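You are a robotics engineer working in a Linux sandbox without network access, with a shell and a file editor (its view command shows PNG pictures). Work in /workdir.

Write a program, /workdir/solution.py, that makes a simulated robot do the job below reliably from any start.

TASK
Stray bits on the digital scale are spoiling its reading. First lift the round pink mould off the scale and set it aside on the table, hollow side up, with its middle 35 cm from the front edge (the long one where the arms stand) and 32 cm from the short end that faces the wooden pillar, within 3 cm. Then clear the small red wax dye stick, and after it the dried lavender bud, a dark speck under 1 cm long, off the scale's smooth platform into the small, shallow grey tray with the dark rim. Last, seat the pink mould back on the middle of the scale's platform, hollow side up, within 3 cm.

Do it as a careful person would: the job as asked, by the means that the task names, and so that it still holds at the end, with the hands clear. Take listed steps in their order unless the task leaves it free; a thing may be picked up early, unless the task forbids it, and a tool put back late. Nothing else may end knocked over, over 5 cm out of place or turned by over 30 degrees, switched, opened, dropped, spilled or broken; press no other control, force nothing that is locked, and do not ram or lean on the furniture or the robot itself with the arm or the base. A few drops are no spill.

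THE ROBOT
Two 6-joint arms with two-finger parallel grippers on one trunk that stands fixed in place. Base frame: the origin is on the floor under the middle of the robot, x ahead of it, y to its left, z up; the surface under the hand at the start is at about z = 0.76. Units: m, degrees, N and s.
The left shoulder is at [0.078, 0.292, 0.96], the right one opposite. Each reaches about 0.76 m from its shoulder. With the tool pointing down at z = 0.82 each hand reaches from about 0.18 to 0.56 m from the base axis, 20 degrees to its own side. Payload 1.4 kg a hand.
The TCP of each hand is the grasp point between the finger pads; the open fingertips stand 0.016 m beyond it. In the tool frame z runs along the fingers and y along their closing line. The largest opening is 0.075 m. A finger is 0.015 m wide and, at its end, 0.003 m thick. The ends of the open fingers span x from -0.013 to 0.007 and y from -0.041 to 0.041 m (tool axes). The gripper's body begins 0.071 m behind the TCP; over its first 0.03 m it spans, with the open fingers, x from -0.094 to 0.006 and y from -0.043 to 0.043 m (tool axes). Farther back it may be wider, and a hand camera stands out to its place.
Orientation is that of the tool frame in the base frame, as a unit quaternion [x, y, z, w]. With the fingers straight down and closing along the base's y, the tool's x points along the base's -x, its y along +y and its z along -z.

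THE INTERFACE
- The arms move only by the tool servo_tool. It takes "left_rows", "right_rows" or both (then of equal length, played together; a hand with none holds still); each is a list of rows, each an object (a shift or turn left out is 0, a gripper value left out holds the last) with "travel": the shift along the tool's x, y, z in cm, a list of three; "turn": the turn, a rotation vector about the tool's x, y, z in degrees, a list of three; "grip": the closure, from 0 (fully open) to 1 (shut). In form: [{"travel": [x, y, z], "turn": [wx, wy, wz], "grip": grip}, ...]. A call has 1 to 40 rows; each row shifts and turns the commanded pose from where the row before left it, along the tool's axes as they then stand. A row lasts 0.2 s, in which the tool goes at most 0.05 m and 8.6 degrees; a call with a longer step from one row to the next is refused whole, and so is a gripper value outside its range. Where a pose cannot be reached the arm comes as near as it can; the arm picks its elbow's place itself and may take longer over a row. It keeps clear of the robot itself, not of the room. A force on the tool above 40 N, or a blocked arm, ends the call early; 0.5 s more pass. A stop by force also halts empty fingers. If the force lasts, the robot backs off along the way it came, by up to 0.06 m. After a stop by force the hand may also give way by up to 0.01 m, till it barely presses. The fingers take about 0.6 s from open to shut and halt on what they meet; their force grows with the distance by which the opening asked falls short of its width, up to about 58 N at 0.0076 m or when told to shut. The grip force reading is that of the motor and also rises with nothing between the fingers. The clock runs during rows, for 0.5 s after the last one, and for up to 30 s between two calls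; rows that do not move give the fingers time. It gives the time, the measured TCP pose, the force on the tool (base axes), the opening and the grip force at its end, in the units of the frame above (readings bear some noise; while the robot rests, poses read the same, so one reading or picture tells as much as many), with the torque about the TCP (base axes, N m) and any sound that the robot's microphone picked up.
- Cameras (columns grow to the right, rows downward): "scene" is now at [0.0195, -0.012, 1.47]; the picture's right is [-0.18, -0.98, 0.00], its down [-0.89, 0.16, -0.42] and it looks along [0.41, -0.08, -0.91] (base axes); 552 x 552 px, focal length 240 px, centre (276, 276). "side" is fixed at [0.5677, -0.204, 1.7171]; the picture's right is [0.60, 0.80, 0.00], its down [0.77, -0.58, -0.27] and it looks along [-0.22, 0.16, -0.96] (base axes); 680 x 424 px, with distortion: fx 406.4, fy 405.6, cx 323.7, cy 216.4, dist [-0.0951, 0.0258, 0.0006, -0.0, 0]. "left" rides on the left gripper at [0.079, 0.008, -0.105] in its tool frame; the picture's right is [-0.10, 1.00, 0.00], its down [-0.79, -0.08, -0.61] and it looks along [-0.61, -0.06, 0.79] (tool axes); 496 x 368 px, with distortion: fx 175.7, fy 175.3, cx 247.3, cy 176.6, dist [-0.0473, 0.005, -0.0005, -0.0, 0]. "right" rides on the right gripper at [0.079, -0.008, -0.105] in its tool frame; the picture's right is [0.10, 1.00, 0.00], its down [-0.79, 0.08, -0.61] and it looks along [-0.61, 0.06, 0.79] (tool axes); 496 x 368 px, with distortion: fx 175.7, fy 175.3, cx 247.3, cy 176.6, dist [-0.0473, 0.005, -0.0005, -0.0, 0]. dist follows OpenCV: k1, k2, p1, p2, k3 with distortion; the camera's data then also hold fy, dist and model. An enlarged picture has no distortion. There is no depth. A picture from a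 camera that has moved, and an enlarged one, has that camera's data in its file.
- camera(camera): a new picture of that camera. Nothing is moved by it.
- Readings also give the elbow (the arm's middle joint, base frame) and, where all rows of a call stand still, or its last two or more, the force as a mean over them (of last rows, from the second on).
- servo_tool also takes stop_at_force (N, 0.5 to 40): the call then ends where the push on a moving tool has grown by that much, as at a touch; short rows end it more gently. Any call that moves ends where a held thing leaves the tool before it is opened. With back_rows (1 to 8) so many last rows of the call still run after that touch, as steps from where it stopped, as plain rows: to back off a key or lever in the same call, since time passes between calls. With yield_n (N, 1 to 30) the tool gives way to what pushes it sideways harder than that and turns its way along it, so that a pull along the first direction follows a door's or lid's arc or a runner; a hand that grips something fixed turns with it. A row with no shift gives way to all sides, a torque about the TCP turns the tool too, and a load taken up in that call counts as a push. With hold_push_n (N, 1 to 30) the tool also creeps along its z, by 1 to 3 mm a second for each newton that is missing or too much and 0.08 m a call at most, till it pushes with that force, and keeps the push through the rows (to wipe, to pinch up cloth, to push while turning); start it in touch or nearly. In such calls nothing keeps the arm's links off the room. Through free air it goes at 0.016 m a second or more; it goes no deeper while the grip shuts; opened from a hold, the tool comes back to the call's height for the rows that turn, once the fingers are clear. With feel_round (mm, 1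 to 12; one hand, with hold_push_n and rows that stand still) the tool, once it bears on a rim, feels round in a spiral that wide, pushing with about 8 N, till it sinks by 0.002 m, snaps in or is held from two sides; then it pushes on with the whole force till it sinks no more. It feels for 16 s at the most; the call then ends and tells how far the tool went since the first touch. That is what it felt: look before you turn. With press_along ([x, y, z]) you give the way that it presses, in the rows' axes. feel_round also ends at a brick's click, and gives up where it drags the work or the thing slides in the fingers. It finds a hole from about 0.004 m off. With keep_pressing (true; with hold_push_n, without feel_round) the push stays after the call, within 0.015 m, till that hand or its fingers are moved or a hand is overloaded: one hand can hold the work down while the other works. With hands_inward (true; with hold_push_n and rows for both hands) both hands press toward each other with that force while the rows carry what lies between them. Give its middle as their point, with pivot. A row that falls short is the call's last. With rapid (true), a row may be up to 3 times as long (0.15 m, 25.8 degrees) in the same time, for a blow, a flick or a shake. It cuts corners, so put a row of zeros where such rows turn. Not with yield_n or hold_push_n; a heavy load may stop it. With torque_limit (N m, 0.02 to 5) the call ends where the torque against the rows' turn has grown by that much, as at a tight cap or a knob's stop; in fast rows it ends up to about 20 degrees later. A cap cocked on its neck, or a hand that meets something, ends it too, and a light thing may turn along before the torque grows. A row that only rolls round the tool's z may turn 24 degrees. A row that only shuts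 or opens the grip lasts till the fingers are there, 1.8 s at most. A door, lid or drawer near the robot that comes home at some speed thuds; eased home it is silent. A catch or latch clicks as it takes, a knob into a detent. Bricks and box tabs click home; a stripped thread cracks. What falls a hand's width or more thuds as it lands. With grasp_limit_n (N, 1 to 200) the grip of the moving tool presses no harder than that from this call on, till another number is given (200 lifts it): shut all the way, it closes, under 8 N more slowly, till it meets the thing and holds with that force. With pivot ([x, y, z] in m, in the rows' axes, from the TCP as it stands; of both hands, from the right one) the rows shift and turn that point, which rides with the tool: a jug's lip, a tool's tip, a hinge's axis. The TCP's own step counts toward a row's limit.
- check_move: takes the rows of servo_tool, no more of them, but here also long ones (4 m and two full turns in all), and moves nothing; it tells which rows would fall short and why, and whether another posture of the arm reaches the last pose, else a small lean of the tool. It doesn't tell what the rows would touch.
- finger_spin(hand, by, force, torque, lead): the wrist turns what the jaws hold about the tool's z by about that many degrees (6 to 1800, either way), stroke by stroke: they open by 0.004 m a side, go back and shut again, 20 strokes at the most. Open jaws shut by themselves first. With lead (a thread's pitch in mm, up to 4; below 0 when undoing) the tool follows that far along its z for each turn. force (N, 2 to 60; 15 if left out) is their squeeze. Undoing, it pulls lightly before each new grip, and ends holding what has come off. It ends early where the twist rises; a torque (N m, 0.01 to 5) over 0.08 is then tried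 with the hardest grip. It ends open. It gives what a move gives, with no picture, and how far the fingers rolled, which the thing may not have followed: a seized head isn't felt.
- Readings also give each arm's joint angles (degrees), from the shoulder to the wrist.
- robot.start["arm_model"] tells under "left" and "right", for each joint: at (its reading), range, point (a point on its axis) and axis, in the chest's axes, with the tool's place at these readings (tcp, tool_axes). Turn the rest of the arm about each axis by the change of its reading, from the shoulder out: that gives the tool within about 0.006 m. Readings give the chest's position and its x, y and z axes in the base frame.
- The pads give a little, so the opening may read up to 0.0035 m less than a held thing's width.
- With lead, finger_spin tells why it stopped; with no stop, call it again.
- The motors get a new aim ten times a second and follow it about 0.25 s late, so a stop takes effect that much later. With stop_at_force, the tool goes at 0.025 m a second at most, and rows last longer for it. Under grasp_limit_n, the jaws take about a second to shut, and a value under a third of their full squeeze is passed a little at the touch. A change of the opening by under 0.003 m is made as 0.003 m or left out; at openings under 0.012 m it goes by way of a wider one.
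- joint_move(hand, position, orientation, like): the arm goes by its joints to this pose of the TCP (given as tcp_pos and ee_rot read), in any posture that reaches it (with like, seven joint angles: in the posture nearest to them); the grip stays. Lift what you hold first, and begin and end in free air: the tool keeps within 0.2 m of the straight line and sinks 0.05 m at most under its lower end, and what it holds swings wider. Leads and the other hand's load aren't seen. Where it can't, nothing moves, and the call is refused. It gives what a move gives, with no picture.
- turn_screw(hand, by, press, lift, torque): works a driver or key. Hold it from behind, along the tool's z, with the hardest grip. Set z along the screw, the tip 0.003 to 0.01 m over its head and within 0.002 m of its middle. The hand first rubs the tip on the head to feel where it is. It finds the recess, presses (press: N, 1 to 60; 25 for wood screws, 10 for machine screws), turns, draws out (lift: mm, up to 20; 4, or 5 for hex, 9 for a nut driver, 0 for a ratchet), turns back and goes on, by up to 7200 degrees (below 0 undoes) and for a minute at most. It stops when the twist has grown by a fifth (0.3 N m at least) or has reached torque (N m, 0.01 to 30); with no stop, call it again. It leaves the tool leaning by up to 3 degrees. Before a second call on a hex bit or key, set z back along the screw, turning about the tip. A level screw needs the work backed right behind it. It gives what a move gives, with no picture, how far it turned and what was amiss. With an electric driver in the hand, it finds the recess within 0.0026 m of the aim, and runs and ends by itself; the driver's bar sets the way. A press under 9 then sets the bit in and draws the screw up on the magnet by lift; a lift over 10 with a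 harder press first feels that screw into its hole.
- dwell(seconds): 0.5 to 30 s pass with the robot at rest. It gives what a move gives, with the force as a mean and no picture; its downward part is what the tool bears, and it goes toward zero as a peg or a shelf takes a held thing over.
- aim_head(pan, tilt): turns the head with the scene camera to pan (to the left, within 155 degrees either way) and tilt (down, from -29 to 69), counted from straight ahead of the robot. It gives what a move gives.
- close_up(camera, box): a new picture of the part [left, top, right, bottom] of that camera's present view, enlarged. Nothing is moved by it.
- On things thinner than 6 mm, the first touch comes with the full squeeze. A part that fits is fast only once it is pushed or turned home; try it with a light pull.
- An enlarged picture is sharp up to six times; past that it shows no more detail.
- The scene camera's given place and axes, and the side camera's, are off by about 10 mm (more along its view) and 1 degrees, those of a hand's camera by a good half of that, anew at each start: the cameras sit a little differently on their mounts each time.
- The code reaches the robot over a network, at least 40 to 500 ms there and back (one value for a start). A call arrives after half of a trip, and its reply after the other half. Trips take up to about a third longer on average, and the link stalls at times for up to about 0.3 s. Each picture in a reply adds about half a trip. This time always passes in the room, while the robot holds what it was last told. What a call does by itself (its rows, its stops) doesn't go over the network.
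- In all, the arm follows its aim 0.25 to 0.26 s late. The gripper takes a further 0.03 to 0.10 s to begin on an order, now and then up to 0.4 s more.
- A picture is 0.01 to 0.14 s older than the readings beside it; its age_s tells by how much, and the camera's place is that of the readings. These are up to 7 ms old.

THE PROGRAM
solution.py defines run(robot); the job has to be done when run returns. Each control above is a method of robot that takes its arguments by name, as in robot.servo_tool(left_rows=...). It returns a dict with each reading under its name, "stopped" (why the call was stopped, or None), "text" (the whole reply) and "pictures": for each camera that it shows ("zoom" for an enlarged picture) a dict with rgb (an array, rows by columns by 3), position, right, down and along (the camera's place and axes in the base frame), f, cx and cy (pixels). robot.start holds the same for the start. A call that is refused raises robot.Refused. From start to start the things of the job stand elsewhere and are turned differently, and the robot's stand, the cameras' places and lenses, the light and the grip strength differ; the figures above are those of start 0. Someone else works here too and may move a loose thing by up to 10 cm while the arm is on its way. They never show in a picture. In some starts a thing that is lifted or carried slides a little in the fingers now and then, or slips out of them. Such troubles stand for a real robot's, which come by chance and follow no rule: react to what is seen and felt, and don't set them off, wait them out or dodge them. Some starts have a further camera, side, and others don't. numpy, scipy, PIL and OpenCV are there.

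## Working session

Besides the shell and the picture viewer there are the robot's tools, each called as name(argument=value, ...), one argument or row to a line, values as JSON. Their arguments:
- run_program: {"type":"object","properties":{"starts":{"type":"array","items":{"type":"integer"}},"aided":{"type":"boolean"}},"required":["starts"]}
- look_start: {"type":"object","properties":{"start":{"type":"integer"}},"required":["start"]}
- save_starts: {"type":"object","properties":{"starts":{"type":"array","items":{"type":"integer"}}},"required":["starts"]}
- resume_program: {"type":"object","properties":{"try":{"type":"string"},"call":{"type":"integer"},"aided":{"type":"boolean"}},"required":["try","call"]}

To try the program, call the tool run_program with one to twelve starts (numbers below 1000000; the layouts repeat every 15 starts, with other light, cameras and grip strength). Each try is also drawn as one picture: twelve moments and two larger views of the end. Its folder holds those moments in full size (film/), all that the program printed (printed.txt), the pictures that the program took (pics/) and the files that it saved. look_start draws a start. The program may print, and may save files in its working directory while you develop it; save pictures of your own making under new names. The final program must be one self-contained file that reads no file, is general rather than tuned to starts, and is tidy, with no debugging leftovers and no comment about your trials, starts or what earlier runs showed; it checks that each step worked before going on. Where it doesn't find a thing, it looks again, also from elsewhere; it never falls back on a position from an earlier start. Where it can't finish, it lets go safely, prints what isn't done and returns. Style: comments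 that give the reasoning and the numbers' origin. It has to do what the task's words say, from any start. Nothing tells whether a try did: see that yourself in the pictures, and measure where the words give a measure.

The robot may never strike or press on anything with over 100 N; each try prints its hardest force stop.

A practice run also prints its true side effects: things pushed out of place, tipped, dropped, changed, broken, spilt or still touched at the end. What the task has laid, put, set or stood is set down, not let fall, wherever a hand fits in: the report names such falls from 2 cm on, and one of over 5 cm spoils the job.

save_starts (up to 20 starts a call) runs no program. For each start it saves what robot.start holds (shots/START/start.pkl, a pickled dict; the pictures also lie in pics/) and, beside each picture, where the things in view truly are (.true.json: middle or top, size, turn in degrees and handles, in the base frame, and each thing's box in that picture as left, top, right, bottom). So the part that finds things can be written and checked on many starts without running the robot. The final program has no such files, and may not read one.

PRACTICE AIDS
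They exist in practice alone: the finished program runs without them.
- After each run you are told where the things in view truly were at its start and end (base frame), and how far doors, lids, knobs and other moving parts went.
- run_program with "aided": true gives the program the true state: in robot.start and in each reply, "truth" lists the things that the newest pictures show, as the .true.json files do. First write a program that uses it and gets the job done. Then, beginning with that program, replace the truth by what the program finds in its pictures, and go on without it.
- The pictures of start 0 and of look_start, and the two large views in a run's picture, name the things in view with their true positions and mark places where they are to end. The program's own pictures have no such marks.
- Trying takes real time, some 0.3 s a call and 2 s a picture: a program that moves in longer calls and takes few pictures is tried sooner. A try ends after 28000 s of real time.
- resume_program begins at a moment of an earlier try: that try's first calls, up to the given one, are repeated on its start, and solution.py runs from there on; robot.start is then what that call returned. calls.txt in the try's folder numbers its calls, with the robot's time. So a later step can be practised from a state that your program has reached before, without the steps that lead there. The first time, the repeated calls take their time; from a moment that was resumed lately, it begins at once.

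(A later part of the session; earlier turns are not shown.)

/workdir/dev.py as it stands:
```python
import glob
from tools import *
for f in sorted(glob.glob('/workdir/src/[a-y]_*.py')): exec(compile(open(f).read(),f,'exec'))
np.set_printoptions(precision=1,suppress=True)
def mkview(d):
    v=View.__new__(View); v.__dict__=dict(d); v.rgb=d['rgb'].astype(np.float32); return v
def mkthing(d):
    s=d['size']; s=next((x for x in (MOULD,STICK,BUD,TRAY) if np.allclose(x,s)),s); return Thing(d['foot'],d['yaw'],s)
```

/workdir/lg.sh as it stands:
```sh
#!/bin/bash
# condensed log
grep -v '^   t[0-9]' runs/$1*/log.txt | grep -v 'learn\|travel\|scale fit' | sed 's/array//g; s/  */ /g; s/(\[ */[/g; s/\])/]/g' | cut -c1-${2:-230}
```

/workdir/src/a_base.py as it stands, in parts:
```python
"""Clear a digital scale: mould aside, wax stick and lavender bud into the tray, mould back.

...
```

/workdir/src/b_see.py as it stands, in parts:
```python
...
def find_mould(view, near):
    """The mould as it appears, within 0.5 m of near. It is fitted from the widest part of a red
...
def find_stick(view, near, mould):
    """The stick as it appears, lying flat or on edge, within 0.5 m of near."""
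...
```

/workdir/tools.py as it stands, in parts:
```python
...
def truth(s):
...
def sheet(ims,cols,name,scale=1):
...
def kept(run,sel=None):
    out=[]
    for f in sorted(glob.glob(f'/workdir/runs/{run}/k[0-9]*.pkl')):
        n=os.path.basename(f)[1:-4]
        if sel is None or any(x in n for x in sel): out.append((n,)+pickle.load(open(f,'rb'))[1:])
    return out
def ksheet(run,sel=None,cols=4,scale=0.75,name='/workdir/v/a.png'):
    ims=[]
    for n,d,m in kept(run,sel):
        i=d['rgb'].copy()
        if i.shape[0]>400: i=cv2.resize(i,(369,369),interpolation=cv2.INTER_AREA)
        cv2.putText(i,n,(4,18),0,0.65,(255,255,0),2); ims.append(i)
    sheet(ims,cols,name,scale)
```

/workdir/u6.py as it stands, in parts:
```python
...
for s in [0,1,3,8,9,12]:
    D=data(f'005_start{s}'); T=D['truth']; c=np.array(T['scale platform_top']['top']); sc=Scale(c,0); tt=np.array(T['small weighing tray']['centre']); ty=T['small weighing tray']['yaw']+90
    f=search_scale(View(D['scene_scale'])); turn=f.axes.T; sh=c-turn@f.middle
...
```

```bash
cd /workdir && ./lg.sh 012_start4 260 | grep -v '^front\|^tips'; echo; grep -n -B6 -A6 'left the tool' runs/012_start4/log.txt | cut -c1-260 | head -70
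```

```text
scale 144 [404.1 9.1 777.6] 0.41765491374205627
SURVEY {'tray': ([302.9, -272.3, 760. ], 47.3), 'mould': ([405. , 48.5, 801. ], -0.4), 'stick': ([431.3, -46.6, 801. ], 0.7), 'bud': ([364.5, -42.5, 801. ], 88.0)} marks 0
SPOT from scale [ 130. -190. -41.]
== set the mould aside
 choose mould cost 6 [ 526.5 -182.8 766. ] yaw 14 6
 choose mould cost 6 [400.5 44. 807. ] yaw 45 12
 inspect mould ([403.1, 50.1, 805.4], 1.0) was ([405. , 48.5, 801. ], -0.4)
 inspect mould ([401.3, 49.9, 802.9], -0.3) was ([403.4, 51. , 801. ], 1.0)
 inspect mould ([400.5, 49.5, 801.6], 6.8) was ([401.9, 50.8, 801. ], -0.3)
 inspect mould ([401.5, 50. , 801.2], 1.4) was ([400.8, 49.9, 801. ], 13.7)
 choose mould cost 0 [ 527.9 -182.5 766. ] yaw 14 12
 set down True [ 1.5 0.6 -2.9]
SURVEY {'tray': ([302.9, -272.4, 760. ], 47.3), 'mould': ([540.2, -178.3, 760. ], -3.6), 'stick': ([405.3, -62. , 801. ], 0.6), 'bud': ([364.5, -42.6, 801. ], 90.2)} marks 0
== clear the stick into the tray
 choose stick cost 24 [ 305.4 -277. 765. ] yaw 47 0
 choose stick cost 2 [397.5 -62.1 803. ] yaw 1 0
 inspect stick ([403. , -61. , 798.8], 0.7) was ([405.3, -62. , 801. ], 0.6)
 inspect stick ([403.6, -62.5, 799.1], 0.5) was ([416.7, -61.5, 801. ], 0.7)
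 choose stick cost 24 [ 305.4 -277. 765. ] yaw 47 0
 inspect tray ([301.8, -275.8, 760. ], 47.0) was ([302.9, -272.4, 760. ], 47.3)
 choose stick cost 24 [ 304.2 -280.4 765. ] yaw 47 0
 set down True [ 1.6 -0.3 2.9]
SURVEY {'tray': ([302.5, -272.7, 760. ], 47.2), 'mould': ([540.1, -178.3, 760. ], -3.5), 'stick': ([314.4, -272.8, 763. ], 47.1), 'bud': ([364.5, -42.5, 801. ], 88.0)} marks 0
== clear the bud into the tray
 choose bud cost 3 [364.3 -48.3 801. ] yaw 88 3
 inspect bud ([363.4, -40.5, 801. ], 91.2) was ([364.5, -42.5, 801. ], 88.0)
 inspect bud ([363.3, -39.8, 801. ], 88.2) was ([363.4, -40.5, 801. ], 91.2)
 inspect bud ([363.2, -39.6, 801. ], 80.9) was ([363.3, -39.8, 801. ], 88.2)
 bud miss [-0.1 0.2 -0.4]
 inspect bud None was ([363.2, -39.6, 801. ], 80.9)
 choose bud cost 31 [ 306.6 -247.7 763. ] yaw 47 3
 inspect tray ([301.5, -275.1, 760. ], 47.3) was ([302.5, -272.7, 760. ], 47.2)
 inspect stick ([312.1, -277.3, 762.5], 47.1) was ([314.4, -272.8, 763. ], 47.1)
 choose bud cost 31 [ 305.6 -250. 763. ] yaw 47 3
 set down True [0.4 1.1 0.2]
 inspect bud ([308.6, -249.1, 763. ], -138.2) was ([305.6, -250. , 763. ], 47.3)
SURVEY {'tray': ([302.9, -274.9, 760. ], 48.0), 'mould': ([540.1, -178.3, 760. ], -3.5), 'stick': ([313. , -278.1, 763. ], 47.7), 'bud': ([309.2, -246.6, 763. ], -142.9)} marks 0
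== seat the mould on the scale
 choose mould cost 6 [398.3 3.8 807. ] yaw 42 6
 choose mould cost 3 [ 533.2 -180. 766. ] yaw 14 9
 inspect mould ([537.4, -179.4, 757.3], -1.2) was ([540.1, -178.3, 760. ], -3.5)
 inspect mould ([536.2, -179.9, 757.5], 0.5) was ([536.6, -179.6, 760. ], -0.8)
 inspect mould ([536.1, -179.4, 759.8], 1.2) was ([534.8, -180.2, 760. ], 2.0)
 inspect mould ([536.6, -180. , 759.4], 0.8) was ([535.9, -179.5, 760. ], -0.1)
 choose mould cost 0 [398.8 4.4 807. ] yaw 42 9
TROUBLE a move ended early: stopped in row 5 (right hand): the held thing left the tool; the commanded pose is now the measured one
SURVEY {'tray': ([302.9, -274.8, 760. ], 47.9), 'mould': ([518.8, -147.9, 760. ], -5.9), 'stick': ([312.9, -278.1, 763. ], 47.7), 'bud': ([309.1, -246.6, 763. ], -143.6)} marks 0
 choose mould cost 6 [398.3 3.8 807. ] yaw 42 6
 choose mould cost 10 [ 511.1 -146.3 766. ] yaw -12 6
 inspect mould ([516.1, -147.9, 759.8], -1.1) was ([518.8, -147.9, 760. ], -5.9)
 inspect mould ([515.3, -147.5, 760.3], 1.0) was ([516. , -147.9, 760. ], -1.1)
 inspect mould ([514. , -146.7, 760.4], -2.2) was ([515.5, -147.5, 760. ], 2.2)
 inspect mould ([517. , -148.7, 759.6], -0.5) was ([514.2, -146.8, 760. ], -2.2)
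 choose mould cost 0 [398.3 3.8 807. ] yaw 42 6
TROUBLE a move ended early: stopped in row 1 (right hand): the held thing left the tool; the commanded pose is now the measured one
SURVEY {'tray': ([303. , -274.9, 760. ], 47.9), 'mould': ([514.3, -147.4, 760. ], -5.7), 'stick': ([313. , -278.1, 763. ], 47.7), 'bud': ([309.1, -246.6, 763. ], -143.0)} marks 0
 choose mould cost 6 [398.3 3.8 807. ] yaw 42 6
 choose mould cost 10 [ 506.6 -145.8 766. ] yaw -11 6
 inspect mould ([511.8, -147.5, 759.9], -0.2) was ([514.3, -147.4, 760. ], -5.7)
 inspect mould ([510.3, -147.4, 758.8], 1.6) was ([511.7, -147.5, 760. ], -0.2)
 inspect mould ([509.7, -146.5, 760.4], -6.9) was ([509.4, -147.2, 760. ], 1.5)
 inspect mould ([511.8, -148.7, 759.6], 5.2) was ([510. , -146.6, 760. ], 0.3)
 choose mould cost 0 [398.3 3.8 807. ] yaw 42 6
 set down True [ 1.1 0.9 -0.4]
SURVEY {'tray': ([303. , -274.9, 760. ], 47.8), 'mould': ([411.4, 9.1, 801. ], 0.9), 'stick': ([313. , -278.2, 763. ], 47.7), 'bud': ([309. , -246.6, 763. ], -145.0)} marks 0

198-  learn [0.  0.  0.6] [0. 0. 0.] -> error [  3.1 -12.    0. ] [ 1.6  0.  -1.5]
199-   t193 n1 tip [ 527.9 -182.   766.6] yaw 14 tilt 8.6 roll 0.0 lag [ 1.6 -0.1  4.5] el 57 Fz 0.7 gap 70.3 20.6 
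200- choose mould cost 0 [398.8   4.4 807. ] yaw 42 9
201- travel [ 527.9 -182.   795.6   14.2    8.6] [398.8   4.4 827.7  42.    9. ] top 828
202-   t194 n4 tip [ 521.1 -183.3  780.9] yaw 14 tilt 6.5 roll -0.1 lag [ -5.2  -1.5 -13. ] el 54 Fz -3.7 gap 69.9 21.2 
203-   t195 n2 tip [ 522.1 -182.9  797.9] yaw 14 tilt 6.5 roll -0.1 lag [ -4.2  -1.1 -13.6] el 51 Fz -2.9 gap 69.9 20.4 
204:   t198 n13 tip [ 480.  -116.8  820.5] yaw 24 tilt 7.7 roll 0.1 lag [  80.  -121.    -9.4] el 61 Fz -0.3 gap 46.2 0.1 stopped in row 5 (right hand): the held thing left the tool; the commanded pose is now the measured one stopped in row 5 (right hand): the
205:TROUBLE a move ended early: stopped in row 5 (right hand): the held thing left the tool; the commanded pose is now the measured one
206- travel [ 480.  -116.8  827.9   23.9    7.7] [ 529.1 -181.2  786.7   14.2    9. ] top 828
207-   t198 n2 tip [ 477.8 -117.1  826.8] yaw 24 tilt 7.1 roll 0.1 lag [-2.1 -0.3 -4.1] el 59 Fz -0.5 gap 25.2 0.1 
208-   t200 n6 tip [ 527.6 -181.2  792.2] yaw 15 tilt 8.9 roll -0.1 lag [-1.5 -0.   5.5] el 55 Fz 2.0 gap 0.0 27.1 
209-   t202 n1 tip [ 527.6 -181.1  792.1] yaw 15 tilt 8.9 roll -0.1 lag [-1.5  0.1  5.4] el 55 Fz -0.1 gap 11.8 0.0 
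210- travel [ 527.6 -181.1  817.    14.6    8.9] [ 205. -450.  915.  -30.    0.] top 915
211-   t203 n3 tip [ 525.4 -181.4  806.3] yaw 15 tilt 8.0 roll -0.2 lag [-3.6 -0.2 -8.1] el 52 Fz -2.3 gap 11.8 0.2 
--
240-  inspect mould (array([ 517. , -148.7,  759.6]), -0.5) was (array([ 514.2, -146.8,  760. ]), -2.2)
241-  learn [0.  0.  0.4] [0. 0. 0.] -> error [  3.5 -11.7   0.2] [ 1.6  0.2 -1.6]
242-   t238 n1 tip [ 506.6 -145.1  766.9] yaw -12 tilt 5.8 roll -0.1 lag [0.4 3.1 4.5] el 57 Fz 0.2 gap 70.3 17.8 
243- choose mould cost 0 [398.3   3.8 807. ] yaw 42 6
244- travel [ 506.6 -145.1  812.9  -11.6    5.8] [398.3   3.8 828.   42.    6. ] top 828
245-   t240 n5 tip [ 500.7 -147.8  798.7] yaw -12 tilt 4.2 roll -1.1 lag [ -5.6   0.4 -12.5] el 52 Fz -2.8 gap 71.0 0.1 
246:   t241 n2 tip [ 502.1 -146.6  805.8] yaw -11 tilt 4.6 roll -1.0 lag [ -4.1   1.6 -22.6] el 51 Fz -1.3 gap 45.5 0.0 stopped in row 1 (right hand): the held thing left the tool; the commanded pose is now the measured one stopped in row 1 (right hand): the h
247:TROUBLE a move ended early: stopped in row 1 (right hand): the held thing left the tool; the commanded pose is now the measured one
248- travel [ 502.1 -146.6  825.4  -11.4    4.6] [ 506.6 -145.2  810.4  -11.6    6. ] top 825
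249-   t244 n3 tip [ 500.3 -146.8  822.2] yaw -11 tilt 4.2 roll -1.3 lag [-1.8 -0.3 -6.2] el 48 Fz -1.4 gap 0.0 22.4 
250-   t245 n2 tip [ 505.4 -146.   808. ] yaw -11 tilt 5.7 roll -0.4 lag [-1.2 -0.9 -2.3] el 52 Fz 0.8 gap 0.0 23.1 
251-   t246 n1 tip [ 506.2 -146.3  807.9] yaw -11 tilt 5.8 roll -0.3 lag [-0.3 -1.1 -2.5] el 52 Fz 0.4 gap 11.8 0.0 
252- travel [ 506.2 -146.3  817.   -11.5    5.8] [ 205. -450.  915.  -30.    0.] top 915
253-   t247 n2 tip [ 503.6 -146.9  813.5] yaw -12 tilt 5.1 roll -0.6 lag [-3.  -1.8 -9. ] el 51 Fz -3.2 gap 11.8 0.1 
```

View /workdir/runs/012_start4/film.png

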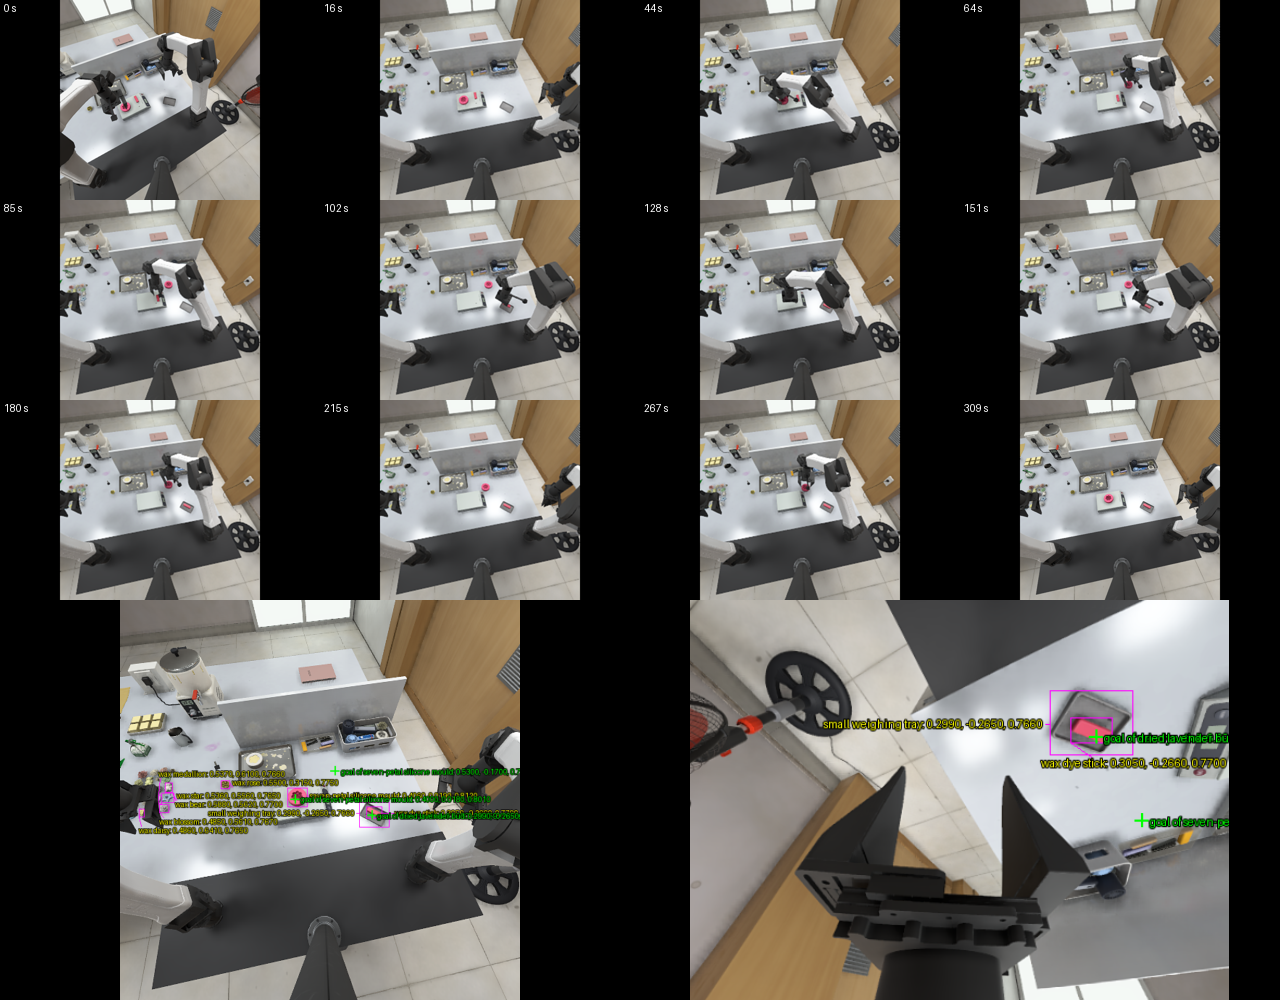

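```bash
cd /workdir && for s in 9 8; do echo "#### $s"; ./lg.sh 012_start$s 200 | grep -v '^tips' | sed 's/ was .*//' ; done
```

```text
#### 9
scale 143 [440.7 46.7 808.7] -0.7563054520441563
SURVEY {'tray': ([442.8, -298. , 760. ], -7.9), 'mould': ([442.2, 86. , 801. ], 0.5), 'stick': ([466.6, -9.4, 801. ], 179.3), 'bud': ([400.1, -4. , 801. ], 87.0)} marks 1
front [-222. 3.9 0. ]
front [-220. 3.8 0. ]
front [-222. 3.9 0. ]
SPOT from scale [ 124.7 -192.2 -41. ]
== set the mould aside
 choose mould cost 18 [ 560.6 -146.9 766. ] yaw 17 18
 choose mould cost 9 [439.9 83.8 807. ] yaw 45 27
 inspect mould ([439.8, 88.7, 804.6], -0.6)
 inspect mould ([438.5, 88.4, 801.9], 2.7)
 inspect mould ([441.5, 90.5, 800.1], 3.1)
 inspect mould ([439.4, 89.1, 801.8], -3.6)
 choose mould cost 0 [ 562.4 -146.4 766. ] yaw 17 27
 set down True [-0.8 -0.7 -4.4]
SURVEY {'tray': ([443. , -298.2, 760. ], -8.7), 'mould': ([563.4, -149.4, 760. ], 7.4), 'stick': ([466.6, -9.3, 801. ], 179.3), 'bud': ([400.1, -3.9, 801. ], 88.2)} marks 1
== clear the stick into the tray
 choose stick cost 21 [ 442. -293. 765.] yaw -9 0
 choose stick cost 20 [461.8 -9.2 803. ] yaw 359 18
 inspect stick ([467.5, -7.3, 799.8], 179.3)
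 inspect stick ([413.5, -50.3, 884.5], 155.9)
TROUBLE the arm does not reach the place for the stick
SURVEY {'tray': ([442.9, -298. , 760. ], -8.2), 'mould': ([563.4, -149.4, 760. ], 0.0), 'stick': ([466.6, -9.3, 801. ], 179.3), 'bud': ([400.1, -3.9, 801. ], 88.2)} marks 1
 choose stick cost 21 [ 441.9 -292.8 765. ] yaw -8 0
 choose stick cost 20 [461.8 -9.2 803. ] yaw 359 18
 inspect stick ([466.7, -6.7, 800.7], 179.2)
 inspect stick ([465.5, -6. , 800.6], 179.3)
 choose stick cost 21 [ 444.8 -293.2 765. ] yaw -8 18
 inspect tray ([446.8, -297.4, 760. ], -9.6)
 choose stick cost 21 [ 448.9 -292.7 765. ] yaw -10 18
 set down True [ 1.4 0.5 -1.4]
SURVEY {'tray': ([443.2, -298.9, 760. ], -10.1), 'mould': ([563.4, -149.4, 760. ], -0.0), 'stick': ([455.6, -295.2, 763. ], 171.3), 'bud': ([400.2, -3.7, 801. ], 87.3)} marks 1
== clear the bud into the tray
 choose bud cost 3 [399.9 -9.6 801. ] yaw 87 3
 inspect bud ([399., -1., 801.], 89.4)
 inspect bud ([398.6, 1.3, 801. ], 85.6)
 inspect bud None
 inspect bud None
 choose bud cost 32 [ 403.2 -301.9 763. ] yaw -10 3
 inspect tray ([444.9, -302.7, 760. ], -9.8)
 inspect stick ([450.7, -296.7, 768.3], -9.2)
 choose bud cost 26 [ 433.8 -315. 763. ] yaw -10 3
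 set down True [-1. 0.7 -3.8]
 inspect bud ([430.1, -318.1, 763. ], 176.5)
SURVEY {'tray': ([443.2, -301.5, 760. ], -10.2), 'mould': ([563.4, -149.4, 760. ], -2.4), 'stick': ([455.3, -297.7, 763. ], 171.4), 'bud': ([429.5, -316.4, 763. ], 167.3)} marks 1
== seat the mould on the scale
 choose mould cost 21 [437.5 43.8 807. ] yaw 42 21
 choose mould cost 0 [ 559.2 -150.7 766. ] yaw 17 21
 inspect mould ([564.6, -145.4, 756.3], -0.6)
 inspect mould ([563.2, -146. , 758.2], -4.8)
 inspect mould ([565.9, -144.7, 757.9], -4.5)
 inspect mould ([563.3, -145.8, 759.7], -2.3)
 choose mould cost 0 [437.5 43.8 807. ] yaw 42 21
 set down True [0.1 0.2 1. ]
SURVEY {'tray': ([443. , -301.5, 760. ], -10.0), 'mould': ([446. , 43.6, 801. ], -0.4), 'stick': ([455.3, -297.7, 763. ], 171.3), 'bud': ([429.5, -316.4, 763. ], 167.8)} marks 1
#### 8
scale 139 [436.4 26.2 805.9] 0.8582457732029654
SURVEY {'tray': ([462.1, -209.4, 760. ], 53.2), 'mould': ([436.8, 65.6, 801. ], 1.6), 'stick': ([464. , -29.3, 801. ], 1.1), 'bud': ([397.3, -25.6, 801. ], 89.9)} marks 0
front [-222. -3.9 0. ]
front [-222. -3.9 0. ]
front [-222. -3.9 0. ]
SPOT from scale [ 131.3 -187.7 -41. ]
== set the mould aside
 choose mould cost 21 [ 563.5 -162.7 766. ] yaw 15 21
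 choose mould cost 0 [433.6 62.5 807. ] yaw 44 21
 inspect mould ([434.8, 67.4, 803.4], -0.9)
 inspect mould ([434.2, 66.8, 801.3], -9.4)
 inspect mould ([436.5, 69.6, 800.3], -2.9)
 inspect mould ([434.2, 67.8, 802.1], -1.2)
 choose mould cost 0 [ 563.5 -162.7 766. ] yaw 15 21
 set down True [ 0.7 -0.4 -0.7]
SURVEY {'tray': ([461.6, -210.2, 760. ], 53.1), 'mould': ([565.2, -166.7, 760. ], 4.7), 'stick': ([471.4, -16.1, 801. ], 11.9), 'bud': ([397.4, -25.7, 801. ], 91.5)} marks 0
== clear the stick into the tray
 choose stick cost 24 [ 464.5 -214.6 765. ] yaw 53 0
 choose stick cost 17 [466.3 -17.2 803. ] yaw 12 15
 inspect stick ([471.6, -13. , 800.5], 11.7)
 inspect stick ([471. , -12.1, 801. ], 11.8)
 choose stick cost 24 [ 466.1 -212.5 765. ] yaw 53 15
 inspect tray ([467.4, -206.7, 760. ], 56.4)
 choose stick cost 24 [ 472. -208.8 765. ] yaw 56 15
 set down True [-0.2 0.7 -1.4]
SURVEY {'tray': ([459.3, -207.1, 760. ], 53.1), 'mould': ([565.1, -166.7, 760. ], -5.8), 'stick': ([470.6, -209.3, 763. ], 56.3), 'bud': ([397.3, -25.6, 801. ], 89.9)} marks 0
== clear the bud into the tray
 choose bud cost 3 [397.3 -31.4 801. ] yaw 90 3
 inspect bud ([396.9, -24.4, 801. ], 89.6)
 inspect bud ([397.5, -23. , 801. ], 90.3)
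 inspect bud None
 inspect bud None
 choose bud cost 25 [ 427.2 -216.7 763. ] yaw 323 3
 inspect tray ([463.3, -207.8, 760. ], 55.2)
 inspect stick ([473. , -207.6, 762.6], 56.6)
 choose bud cost 42 [ 431.6 -218.6 763. ] yaw 325 3
 set down True [ 0.2 -0.5 0.1]
 inspect bud ([430.7, -222.5, 763. ], 152.1)
SURVEY {'tray': ([457.9, -208.8, 760. ], 53.8), 'mould': ([565.1, -166.6, 760. ], 4.3), 'stick': ([473.1, -208.7, 763. ], 59.1), 'bud': ([426.1, -223.5, 763. ], 152.2)} marks 0
== seat the mould on the scale
 choose mould cost 15 [432.2 22.4 807. ] yaw 41 15
 choose mould cost 3 [ 560.3 -167.9 766. ] yaw 15 18
 inspect mould ([568. , -160.5, 758.9], 0.3)
 inspect mould ([567. , -160.7, 760.2], -3.9)
 inspect mould ([569.1, -160.4, 758.6], -0.2)
 inspect mould ([568.7, -161.6, 760.2], 3.3)
 choose mould cost 0 [432.7 22.9 807. ] yaw 41 18
 set down True [1.5 0.6 0.6]
SURVEY {'tray': ([458. , -208.7, 760. ], 53.7), 'mould': ([441.8, 25.2, 801. ], 3.2), 'stick': ([473.2, -208.6, 763. ], 59.2), 'bud': ([426.1, -223.5, 763. ], 151.0)} marks 0
```

```bash
cd /workdir && for s in 2 3 5; do echo "#### $s"; ./lg.sh 012_start$s 200 | grep 'SURVEY\|SPOT\|front\|set down\|miss\|scale' | sed 's/ was .*//' ; done; python -c "
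from tools import *
ksheet('012_start4',['stick','bud','pinch','tray'],cols=4,scale=0.7)"
```

```text
#### 2
scale 148 [394.8 107.4 798.9] -0.6396482083537709
SURVEY {'tray': ([471.7, -189.2, 760. ], -55.1), 'mould': ([396.4, 147.2, 801. ], -1.4), 'stick': ([420.9, 51.7, 801. ], 179.3), 'bud': ([354.1, 56.8, 801. ], 86.5)} marks 0
front [-220. 3.8 0. ]
front [-222. 3.9 0. ]
front [-222. 3.9 0. ]
SPOT from scale [ 124.7 -192.2 -41. ]
 set down True [ 0.5 0.2 -2.6]
SURVEY {'tray': ([471.7, -189.2, 760. ], -55.0), 'mould': ([518.8, -87.3, 760. ], -0.2), 'stick': ([420.9, 51.8, 801. ], 179.3), 'bud': ([354.1, 57. , 801. ], 86.0)} marks 0
 set down True [-0.2 0.1 -1.6]
SURVEY {'tray': ([472.8, -189. , 760. ], -55.3), 'mould': ([518.8, -87.3, 760. ], -5.0), 'stick': ([481. , -193.3, 763. ], 126.4), 'bud': ([354.1, 57. , 801. ], 86.5)} marks 0
 bud miss [-1.2 -0.5 -0.6]
 set down True [ 0.6 -0.9 -0.4]
SURVEY {'tray': ([470.7, -190. , 760. ], -54.6), 'mould': ([518.8, -87.3, 760. ], -5.3), 'stick': ([480.5, -195.5, 763. ], 127.5), 'bud': ([436.9, -174.5, 763. ], -157.7)} marks 0
== seat the mould on the scale
 set down True [ 0.1 -0.1 0.6]
SURVEY {'tray': ([470.8, -190.1, 760. ], -54.8), 'mould': ([400.1, 106.4, 801. ], -2.5), 'stick': ([480.5, -195.6, 763. ], 127.5), 'bud': ([436.8, -174.5, 763. ], -157.9)} marks 0
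#### 3
scale 144 [340.6 122.7 797.4] 0.7352698085782643
SURVEY {'tray': ([448. , -178.5, 760. ], -62.6), 'mould': ([341.1, 162.4, 801. ], 0.2), 'stick': ([368. , 67.6, 801. ], 0.8), 'bud': ([301.4, 71.1, 801. ], 88.9)} marks 0
front None
front None
front [-218. -3.8 0. ]
SPOT from scale [ 135.3 -187.7 -41. ]
 set down True [ 1.2 0.4 -1.2]
SURVEY {'tray': ([448. , -178.5, 760. ], -62.5), 'mould': ([475.5, -65.8, 760. ], 0.3), 'stick': ([384.8, 83.8, 801. ], 23.2), 'bud': ([301.4, 71.2, 801. ], 90.4)} marks 0
 set down True [ 1. 0.3 -1.1]
SURVEY {'tray': ([449. , -178.6, 760. ], -62.5), 'mould': ([475.5, -65.8, 760. ], 0.8), 'stick': ([454.9, -184.2, 763. ], 118.6), 'bud': ([301.4, 71.1, 801. ], 89.9)} marks 0
 set down True [-0.5 0.1 -0.3]
SURVEY {'tray': ([447.4, -177.1, 760. ], -61.9), 'mould': ([475.5, -65.8, 760. ], 0.9), 'stick': ([457.1, -189.3, 763. ], 119.3), 'bud': ([416.7, -156.4, 763. ], -168.3)} marks 0
== seat the mould on the scale
 set down True [0.7 1.2 1.2]
SURVEY {'tray': ([447.3, -177.1, 760. ], -62.0), 'mould': ([346.3, 125. , 801. ], -0.2), 'stick': ([457.1, -189.4, 763. ], 119.2), 'bud': ([416.7, -156.4, 763. ], -168.5)} marks 0
#### 5
scale 143 [404.9 60.4 799.2] -0.156015108380435
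SURVEY {'tray': ([311.5, -234.6, 760. ], -9.5), 'mould': ([406. , 99.8, 801. ], 2.3), 'stick': ([431.3, 4.7, 801. ], -0.2), 'bud': ([364.8, 9.3, 801. ], 87.8)} marks 0
front [-220. -0. 0.]
front [-222. -0. 0.]
front [-220. -0. 0.]
SPOT from scale [ 130. -188. -41.]
 set down True [ 1.1 0.6 -0.8]
SURVEY {'tray': ([311.5, -234.7, 760. ], -9.6), 'mould': ([537.7, -127.6, 760. ], -0.1), 'stick': ([406.1, 17.4, 801. ], 164.0), 'bud': ([364.8, 9.2, 801. ], 89.0)} marks 0
 set down True [-0.4 1.5 -0. ]
SURVEY {'tray': ([311.2, -234.5, 760. ], -9.7), 'mould': ([537.7, -127.4, 760. ], -0.7), 'stick': ([323.1, -228.6, 763. ], 171.2), 'bud': ([364.8, 9.2, 801. ], 88.1)} marks 0
 bud miss [ 0.5 -0.1 -0.5]
 set down True [0.6 1.3 0.8]
SURVEY {'tray': ([311.8, -234. , 760. ], -9.7), 'mould': ([537.7, -127.6, 760. ], -0.1), 'stick': ([323.7, -228. , 763. ], 171.0), 'bud': ([282.5, -239.2, 763. ], 89.5)} marks 0
== seat the mould on the scale
 set down True [0.7 0.8 0.7]
SURVEY {'tray': ([311.8, -233.9, 760. ], -9.7), 'mould': ([410., 61., 801.], 0.7), 'stick': ([323.6, -228. , 763. ], 171.0), 'bud': ([282.5, -239.2, 763. ], 88.1)} marks 0
```

View /workdir/v/a.png

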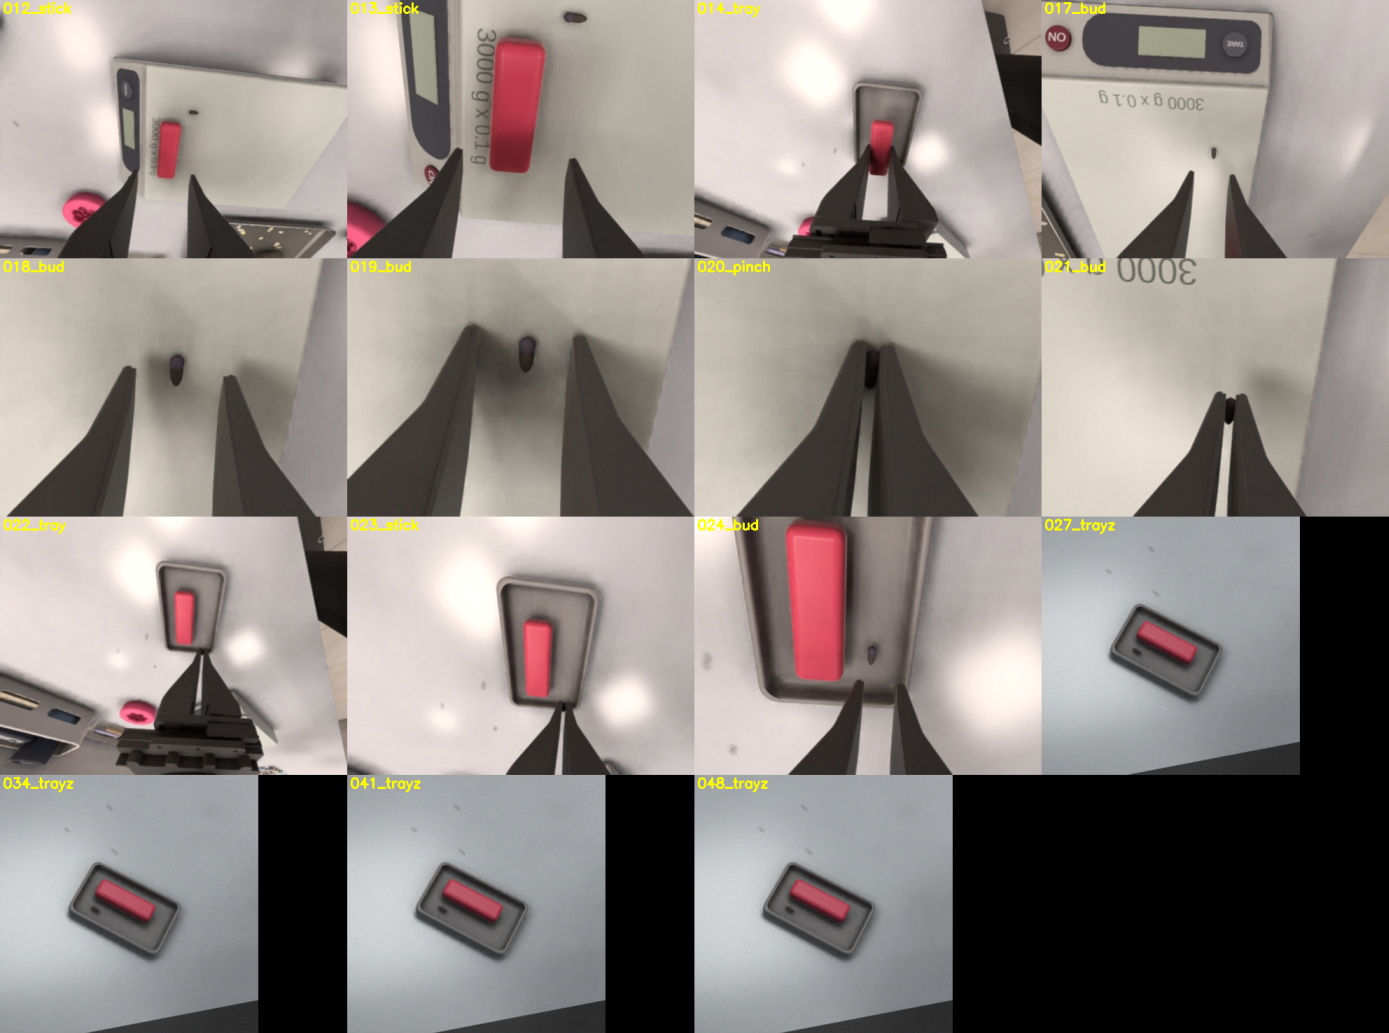

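```bash
cd /workdir && cat > w1.py <<'E'
from dev import *
import sys
for run in sys.argv[1:]:
    print(run)
    for n,d,m in kept(run,['calib','mould','close']):
        v=mkview(d)
        near=np.array([0.42,0.05,0.801])
        mo=find_mould(v,near); st=find_stick(v,near,mo)
        print('  ',n, None if st is None else (st.foot*1000, round(st.yaw)), 'cam',v.position*1000)
        if int(n[:3])>12: break
E
python w1.py 012_start3 012_start4 012_start5 012_start8; sed -n 1,60p runs/012_start5/log.txt | cut -c1-170
```

```text
012_start3
   002_close (array([368.6,  67.8, 798.4]), 1) cam [  15.7   -9.1 1474. ]
   003_calib (array([372.1,  56.1, 795.4]), 177) cam [302.9 -37.4 983.5]
   004_calib (array([370.4,  68.4, 799.6]), 0) cam [284.  -23.8 973.1]
   005_calib (array([377.8,  96.1, 803.1]), 7) cam [401.4 -63.3 944.2]
   006_mould (array([362.5,  86.8, 827.8]), 8) cam [275.4  41.5 949.1]
   007_mould (array([376.7,  99.7, 798.3]), 8) cam [272.4  43.3 920. ]
   008_mould (array([374.7,  98.3, 801.3]), 8) cam [270.1  44.  896.5]
   009_mould (array([376.8,  99.2, 798.2]), 8) cam [282.7  64.4 895.4]
   011_close (array([384.1,  83.6, 800.9]), 23) cam [  15.7   -9.1 1474. ]
   016_close None cam [  15.7   -9.1 1474. ]
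012_start4
   002_close (array([431.2, -46.7, 799.6]), 1) cam [  25.8  -30.8 1497.4]
   003_calib (array([428.2, -31. , 801.5]), 3) cam [ 365.3 -154.5  982.2]
   004_calib (array([432.9, -45.5, 800.3]), 0) cam [ 343.7 -139.   979.7]
   005_calib (array([429.4, -47. , 800.5]), 0) cam [ 464.  -179.   942.3]
   006_mould (array([404.4, -59.8, 803.3]), 1) cam [320.5 -45.2 963.4]
   007_mould None cam [318.2 -43.1 933.5]
   008_mould None cam [317.  -42.5 911.8]
   009_mould None cam [331.7 -27.1 910.9]
   011_close (array([405.7, -62.2, 798.9]), 0) cam [  25.8  -30.8 1497.4]
   016_close None cam [  25.8  -30.8 1497.4]
012_start5
   002_close (array([430.8,   4.5, 800.6]), 180) cam [  28.2  -14.7 1477.7]
   003_calib (array([423. ,  16.4, 800.5]), 179) cam [ 367.8 -106.1  985.4]
   004_calib (array([431.9,   3.7, 802.4]), 179) cam [346.8 -89.6 980.2]
   005_calib (array([429.4,   5.5, 801.8]), 179) cam [ 466.2 -130.8  946.2]
   006_mould (array([399.3,  46.8, 801.9]), 2) cam [322.8  -9.7 956.9]
   007_mould (array([397.4,  45.8, 802. ]), 2) cam [319.   -7.7 926.2]
   008_mould (array([392.3,  42.1, 808.8]), 1) cam [319.9  -5.6 907.2]
   009_mould (array([398. ,  40.9, 801. ]), 179) cam [336.    8.8 903.6]
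   011_close (array([408.6,  17.7, 795.6]), 164) cam [  28.2  -14.8 1477.7]
   016_close None cam [  28.2  -14.7 1477.7]
012_start8
   002_close (array([463.6, -29.4, 800.3]), 1) cam [  21.9  -14.4 1467.4]
   003_calib (array([469.5, -59.8, 790.1]), 173) cam [ 401.5 -142.9  993.5]
   004_calib (array([465.6, -26.5, 798.6]), 0) cam [ 377.1 -128.1  986.6]
   005_calib None cam [ 501.4 -167.7  952.5]
   006_mould (array([446. ,  -5.2, 824.7]), 180) cam [336.3 -45.4 948.3]
   007_mould (array([461.6,   4.6, 800.1]), 0) cam [334.3 -39.7 924.8]
   008_mould (array([461. ,   4.6, 801.3]), 0) cam [333.  -40.6 901.6]
   009_mould (array([464.8,   6.9, 797.4]), 0) cam [349.3 -24.4 900.7]
   011_close (array([472.9, -16.3, 797.8]), 12) cam [  21.9  -14.4 1467.4]
   016_close None cam [  21.9  -14.4 1467.4]
   t6 n12 tip [ 206.2 -449.5  914.8] yaw -30 tilt -0.6 roll -0.0 lag [ 1.2  0.5 -0.2] el 117 Fz -1.5 gap 75.0 0.0 
scale 143 [404.9  60.4 799.2] -0.156015108380435
SURVEY {'tray': (array([ 311.5, -234.6,  760. ]), -9.5), 'mould': (array([406. ,  99.8, 801. ]), 2.3), 'stick': (array([431.3,   4.7, 801. ]), -0.2), 'bud': (array([364.8
   t16 n1 tip [ 206.6 -449.9  915.1] yaw -30 tilt -0.6 roll -0.0 lag [1.6 0.1 0.1] el 117 Fz -1.3 gap 75.0 0.2 
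 travel [ 206.6 -449.9  915.1  -30.2   -0.6] [ 360. -240.  900.   -0.    0.] top 915
   t19 n15 tip [ 359.6 -242.   900.8] yaw 0 tilt 0.3 roll 0.2 lag [-0.4 -2.   0.8] el 97 Fz -0.4 gap 75.0 0.1 
tips [ 3.1 -0.4 -4. ] [-0.1 -0.  -0.1]
 travel [ 359.6 -242.   900.8    0.     0.3] [359.7  -9.4 871.   89.8   8. ] top 901
   t24 n18 tip [361.5 -12.9 872.4] yaw 89 tilt 8.2 roll -0.2 lag [ 1.8 -3.4  1.4] el 77 Fz -1.2 gap 75.0 0.1 
scale fit 129 [1.9 0.8 1.5 0.6 1.1 0.3]
  learn [  5.7 -10.    1.1] [-1.6 -1.1  0.4] -> error [  5.8 -10.    1.1] [-1.6 -1.1  0.4]
front [-220.   -0.    0.]
 travel [367.3 -22.8 873.5  89.6   6.6] [384.7  10.5 881.   64.8  16. ] top 881
   t26 n7 tip [384.2  11.6 881. ] yaw 65 tilt 16.1 roll 0.1 lag [-0.5  1.1 -0. ] el 73 Fz -0.2 gap 75.0 0.1 
scale fit 115 [2.  1.1 1.5 0.6 1.3 0.3]
  learn [-0.7  0.5  0.9] [0.2 1.1 0.7] -> error [ 4.7 -9.7  0.6] [-1.6 -0.5  0.6]
front [-222.   -0.    0.]
 travel [383.2  12.1 881.4  65.9  15.9] [449.7 -14.7 856.   94.8  22. ] top 881
   t28 n7 tip [449.2 -14.9 858. ] yaw 95 tilt 21.8 roll -0.1 lag [-0.5 -0.2  2. ] el 66 Fz -1.4 gap 75.0 0.0 
scale fit 124 [1.2 0.9 1.2 0.5 0.8 0.4]
  learn [0.1 0.2 0.6] [-0.1 -0.5  0. ] -> error [ 5.2 -9.4  0.4] [-1.7 -0.9  0.5]
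front [-220.   -0.    0.]
SPOT from scale [ 130. -188.  -41.]
== set the mould aside
 choose mould cost 9 [ 528.2 -130.   766. ] yaw 20 9
 choose mould cost 9 [402.7  96.1 807. ] yaw 49 18
 travel [449.4 -14.7 858.3  94.7  21.7] [388.3  79.4 858.   49.1  18. ] top 858
   t32 n10 tip [389.   79.9 862.3] yaw 49 tilt 18.2 roll 0.1 lag [0.7 0.5 4.3] el 58 Fz 0.4 gap 75.0 0.1 
   t32 n1 tip [389.   79.9 862.2] yaw 49 tilt 18.2 roll 0.1 lag [0.7 0.5 4.2] el 58 Fz 0.6 gap 75.0 0.1 
  inspect mould (array([403.8, 101.6, 803.8]), -2.9) was (array([406. ,  99.8, 801. ]), 2.3)
  learn [-0.  -0.  -2.8] [0. 0. 0.] -> error [ 4.4 -9.3 -1.2] [-1.5 -0.7  0.5]
   t34 n2 tip [390.8  82.9 851.3] yaw 49 tilt 18.6 roll 0.1 lag [4.1 2.3 9.4] el 59 Fz 3.0 gap 75.0 0.0 
   t35 n2 tip [386.4  79.2 834.7] yaw 49 tilt 17.8 roll 0.1 lag [ 2.3 -0.7  2.3] el 62 Fz 1.2 gap 75.0 0.1 
   t36 n1 tip [386.3  81.8 834.4] yaw 49 tilt 18.2 roll 0.1 lag [2.1 0.3 5. ] el 62 Fz 2.2 gap 75.0 0.1 
   t36 n1 tip [385.8  81.7 831. ] yaw 49 tilt 18.2 roll 0.1 lag [1.6 0.3 4.6] el 63 Fz 0.9 gap 75.0 0.0 
  inspect mould (array([402.7, 101. , 802.1]), -7.0) was (array([404.2, 102.2, 801. ]), 3.9)
  learn [-0.  -0.  -1.1] [0. 0. 0.] -> error [ 4.3 -9.3 -1.7] [-1.5 -0.7  0.5]
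   t38 n2 tip [386.7  82.1 822.1] yaw 49 tilt 18.5 roll 0.1 lag [2.7 1.  7. ] el 65 Fz 0.6 gap 75.0 0.0 
   t39 n1 tip [386.4  81.8 816.1] yaw 49 tilt 18.5 roll 0.1 lag [3.2 1.3 7.5] el 66 Fz 2.0 gap 75.0 0.0 
   t39 n1 tip [386.5  81.7 815.2] yaw 49 tilt 18.5 roll 0.2 lag [ 3.8  1.6 10.2] el 66 Fz 1.3 gap 75.0 0.1 
   t40 n1 tip [386.1  82.2 814.9] yaw 49 tilt 18.5 roll 0.2 lag [ 3.5  2.1 12.9] el 66 Fz 3.9 gap 75.0 0.0 
   t41 n1 tip [387.   85.4 813.9] yaw 49 tilt 19.3 roll 0.2 lag [ 4.3  5.3 14.9] el 66 Fz 4.3 gap 74.9 0.1 
   t42 n1 tip [387.3  85.1 814.2] yaw 49 tilt 19.3 roll 0.2 lag [4.6 5.  7.8] el 66 Fz 1.1 gap 75.0 0.1 
  inspect mould (array([405.4, 101.3, 800.3]), -5.5) was (array([403.1, 101.6, 801. ]), -3.7)
  learn [0.  0.  0.7] [0. 0. 0.] -> error [ 4.3 -9.3 -1.4] [-1.5 -0.7  0.5]
   t43 n1 tip [387.8  85.  813.7] yaw 49 tilt 19.3 roll 0.2 lag [ 3.4  7.8 13.1] el 66 Fz 2.2 gap 74.9 0.0 
   t44 n1 tip [388.7  84.7 813.4] yaw 49 tilt 19.3 roll 0.3 lag [ 1.9 11.1 18.8] el 66 Fz 4.6 gap 74.9 0.0 
   t44 n1 tip [388.9  82.2 802. ] yaw 49 tilt 18.5 roll 0.1 lag [ 1.7 10.7 13.3] el 66 Fz 5.8 gap 74.9 0.1 
   t45 n1 tip [388.9  82.  802.2] yaw 49 tilt 18.3 roll 0.1 lag [ 2.2 11.1  9. ] el 66 Fz 2.6 gap 74.9 0.0 
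   t46 n1 tip [386.5  79.1 803.1] yaw 49 tilt 16.9 roll 0.1 lag [-4.1  3.6  5.1] el 65 Fz -1.5 gap 75.0 0.0 
   t47 n1 tip [391.2  80.9 807.1] yaw 49 tilt 16.6 roll 0.1 lag [-3.4  0.9  3.3] el 61 Fz -0.7 gap 75.0 0.1 
   t48 n1 tip [394.3  86.1 806.8] yaw 49 tilt 17.0 roll 0.1 lag [-2.5  0.   3.1] el 59 Fz -0.8 gap 75.0 0.0 
   t48 n1 tip [398.8  91.2 806.7] yaw 49 tilt 17.3 roll 0.1 lag [-1.  -0.2  3. ] el 56 Fz -0.7 gap 75.0 0.1 
   t49 n1 tip [402.1  97.2 806.8] yaw 49 tilt 17.3 roll -0.0 lag [0.2 0.  3. ] el 52 Fz -1.7 gap 75.0 0.1 
  inspect mould (array([403.8, 100.4, 801.7]), -7.2) was (array([405. , 100.7, 801. ]), -5.5)
  learn [-0.  -0.  -0.7] [0. 0. 0.] -> error [ 4.3 -9.4 -1.9] [-1.5 -0.7  0.5]
   t51 n1 tip [401.6  97.5 806.8] yaw 49 tilt 17.0 roll -0.0 lag [-0.1  0.4  3.3] el 50 Fz 0.5 gap 67.6 14.0 
 choose mould cost 0 [ 530.2 -129.3  766. ] yaw 20 18
 travel [401.6  97.5 826.8  49.1  17. ] [ 530.2 -129.3  795.    20.    18. ] top 840
   t52 n3 tip [401.4  96.1 824.5] yaw 49 tilt 16.3 roll -0.2 lag [-0.4 -1.  -2. ] el 46 Fz 0.2 gap 66.4 16.7 
```

```bash
cd /workdir && python - <<'E'
from dev import *
for s in range(15):
    t=truth(s)
    g=lambda k: t[k][0]['middle'] if k in t else None
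    print(s,g('digital scale'),g('small weighing tray'),[x.get('turn') or x.get('turned') for x in t.get('small weighing tray',[])][:1])
ims=[]
for run,sel in (('012_start9',['stick']),('012_start4',['012_stick','013_stick']),('012_start5',['007_mould','008_mould'])):
    for n,d,m in kept(run,sel):
        i=d['rgb'].copy(); cv2.putText(i,run[4:]+n,(4,18),0,0.65,(255,255,0),2); ims.append(i)
sheet(ims,3,'v/a.png',0.8)
E
```

```text
Traceback (most recent call last):
  File "<stdin>", line 5, in <module>
  File "<stdin>", line 4, in <lambda>
KeyError: 'middle'
```

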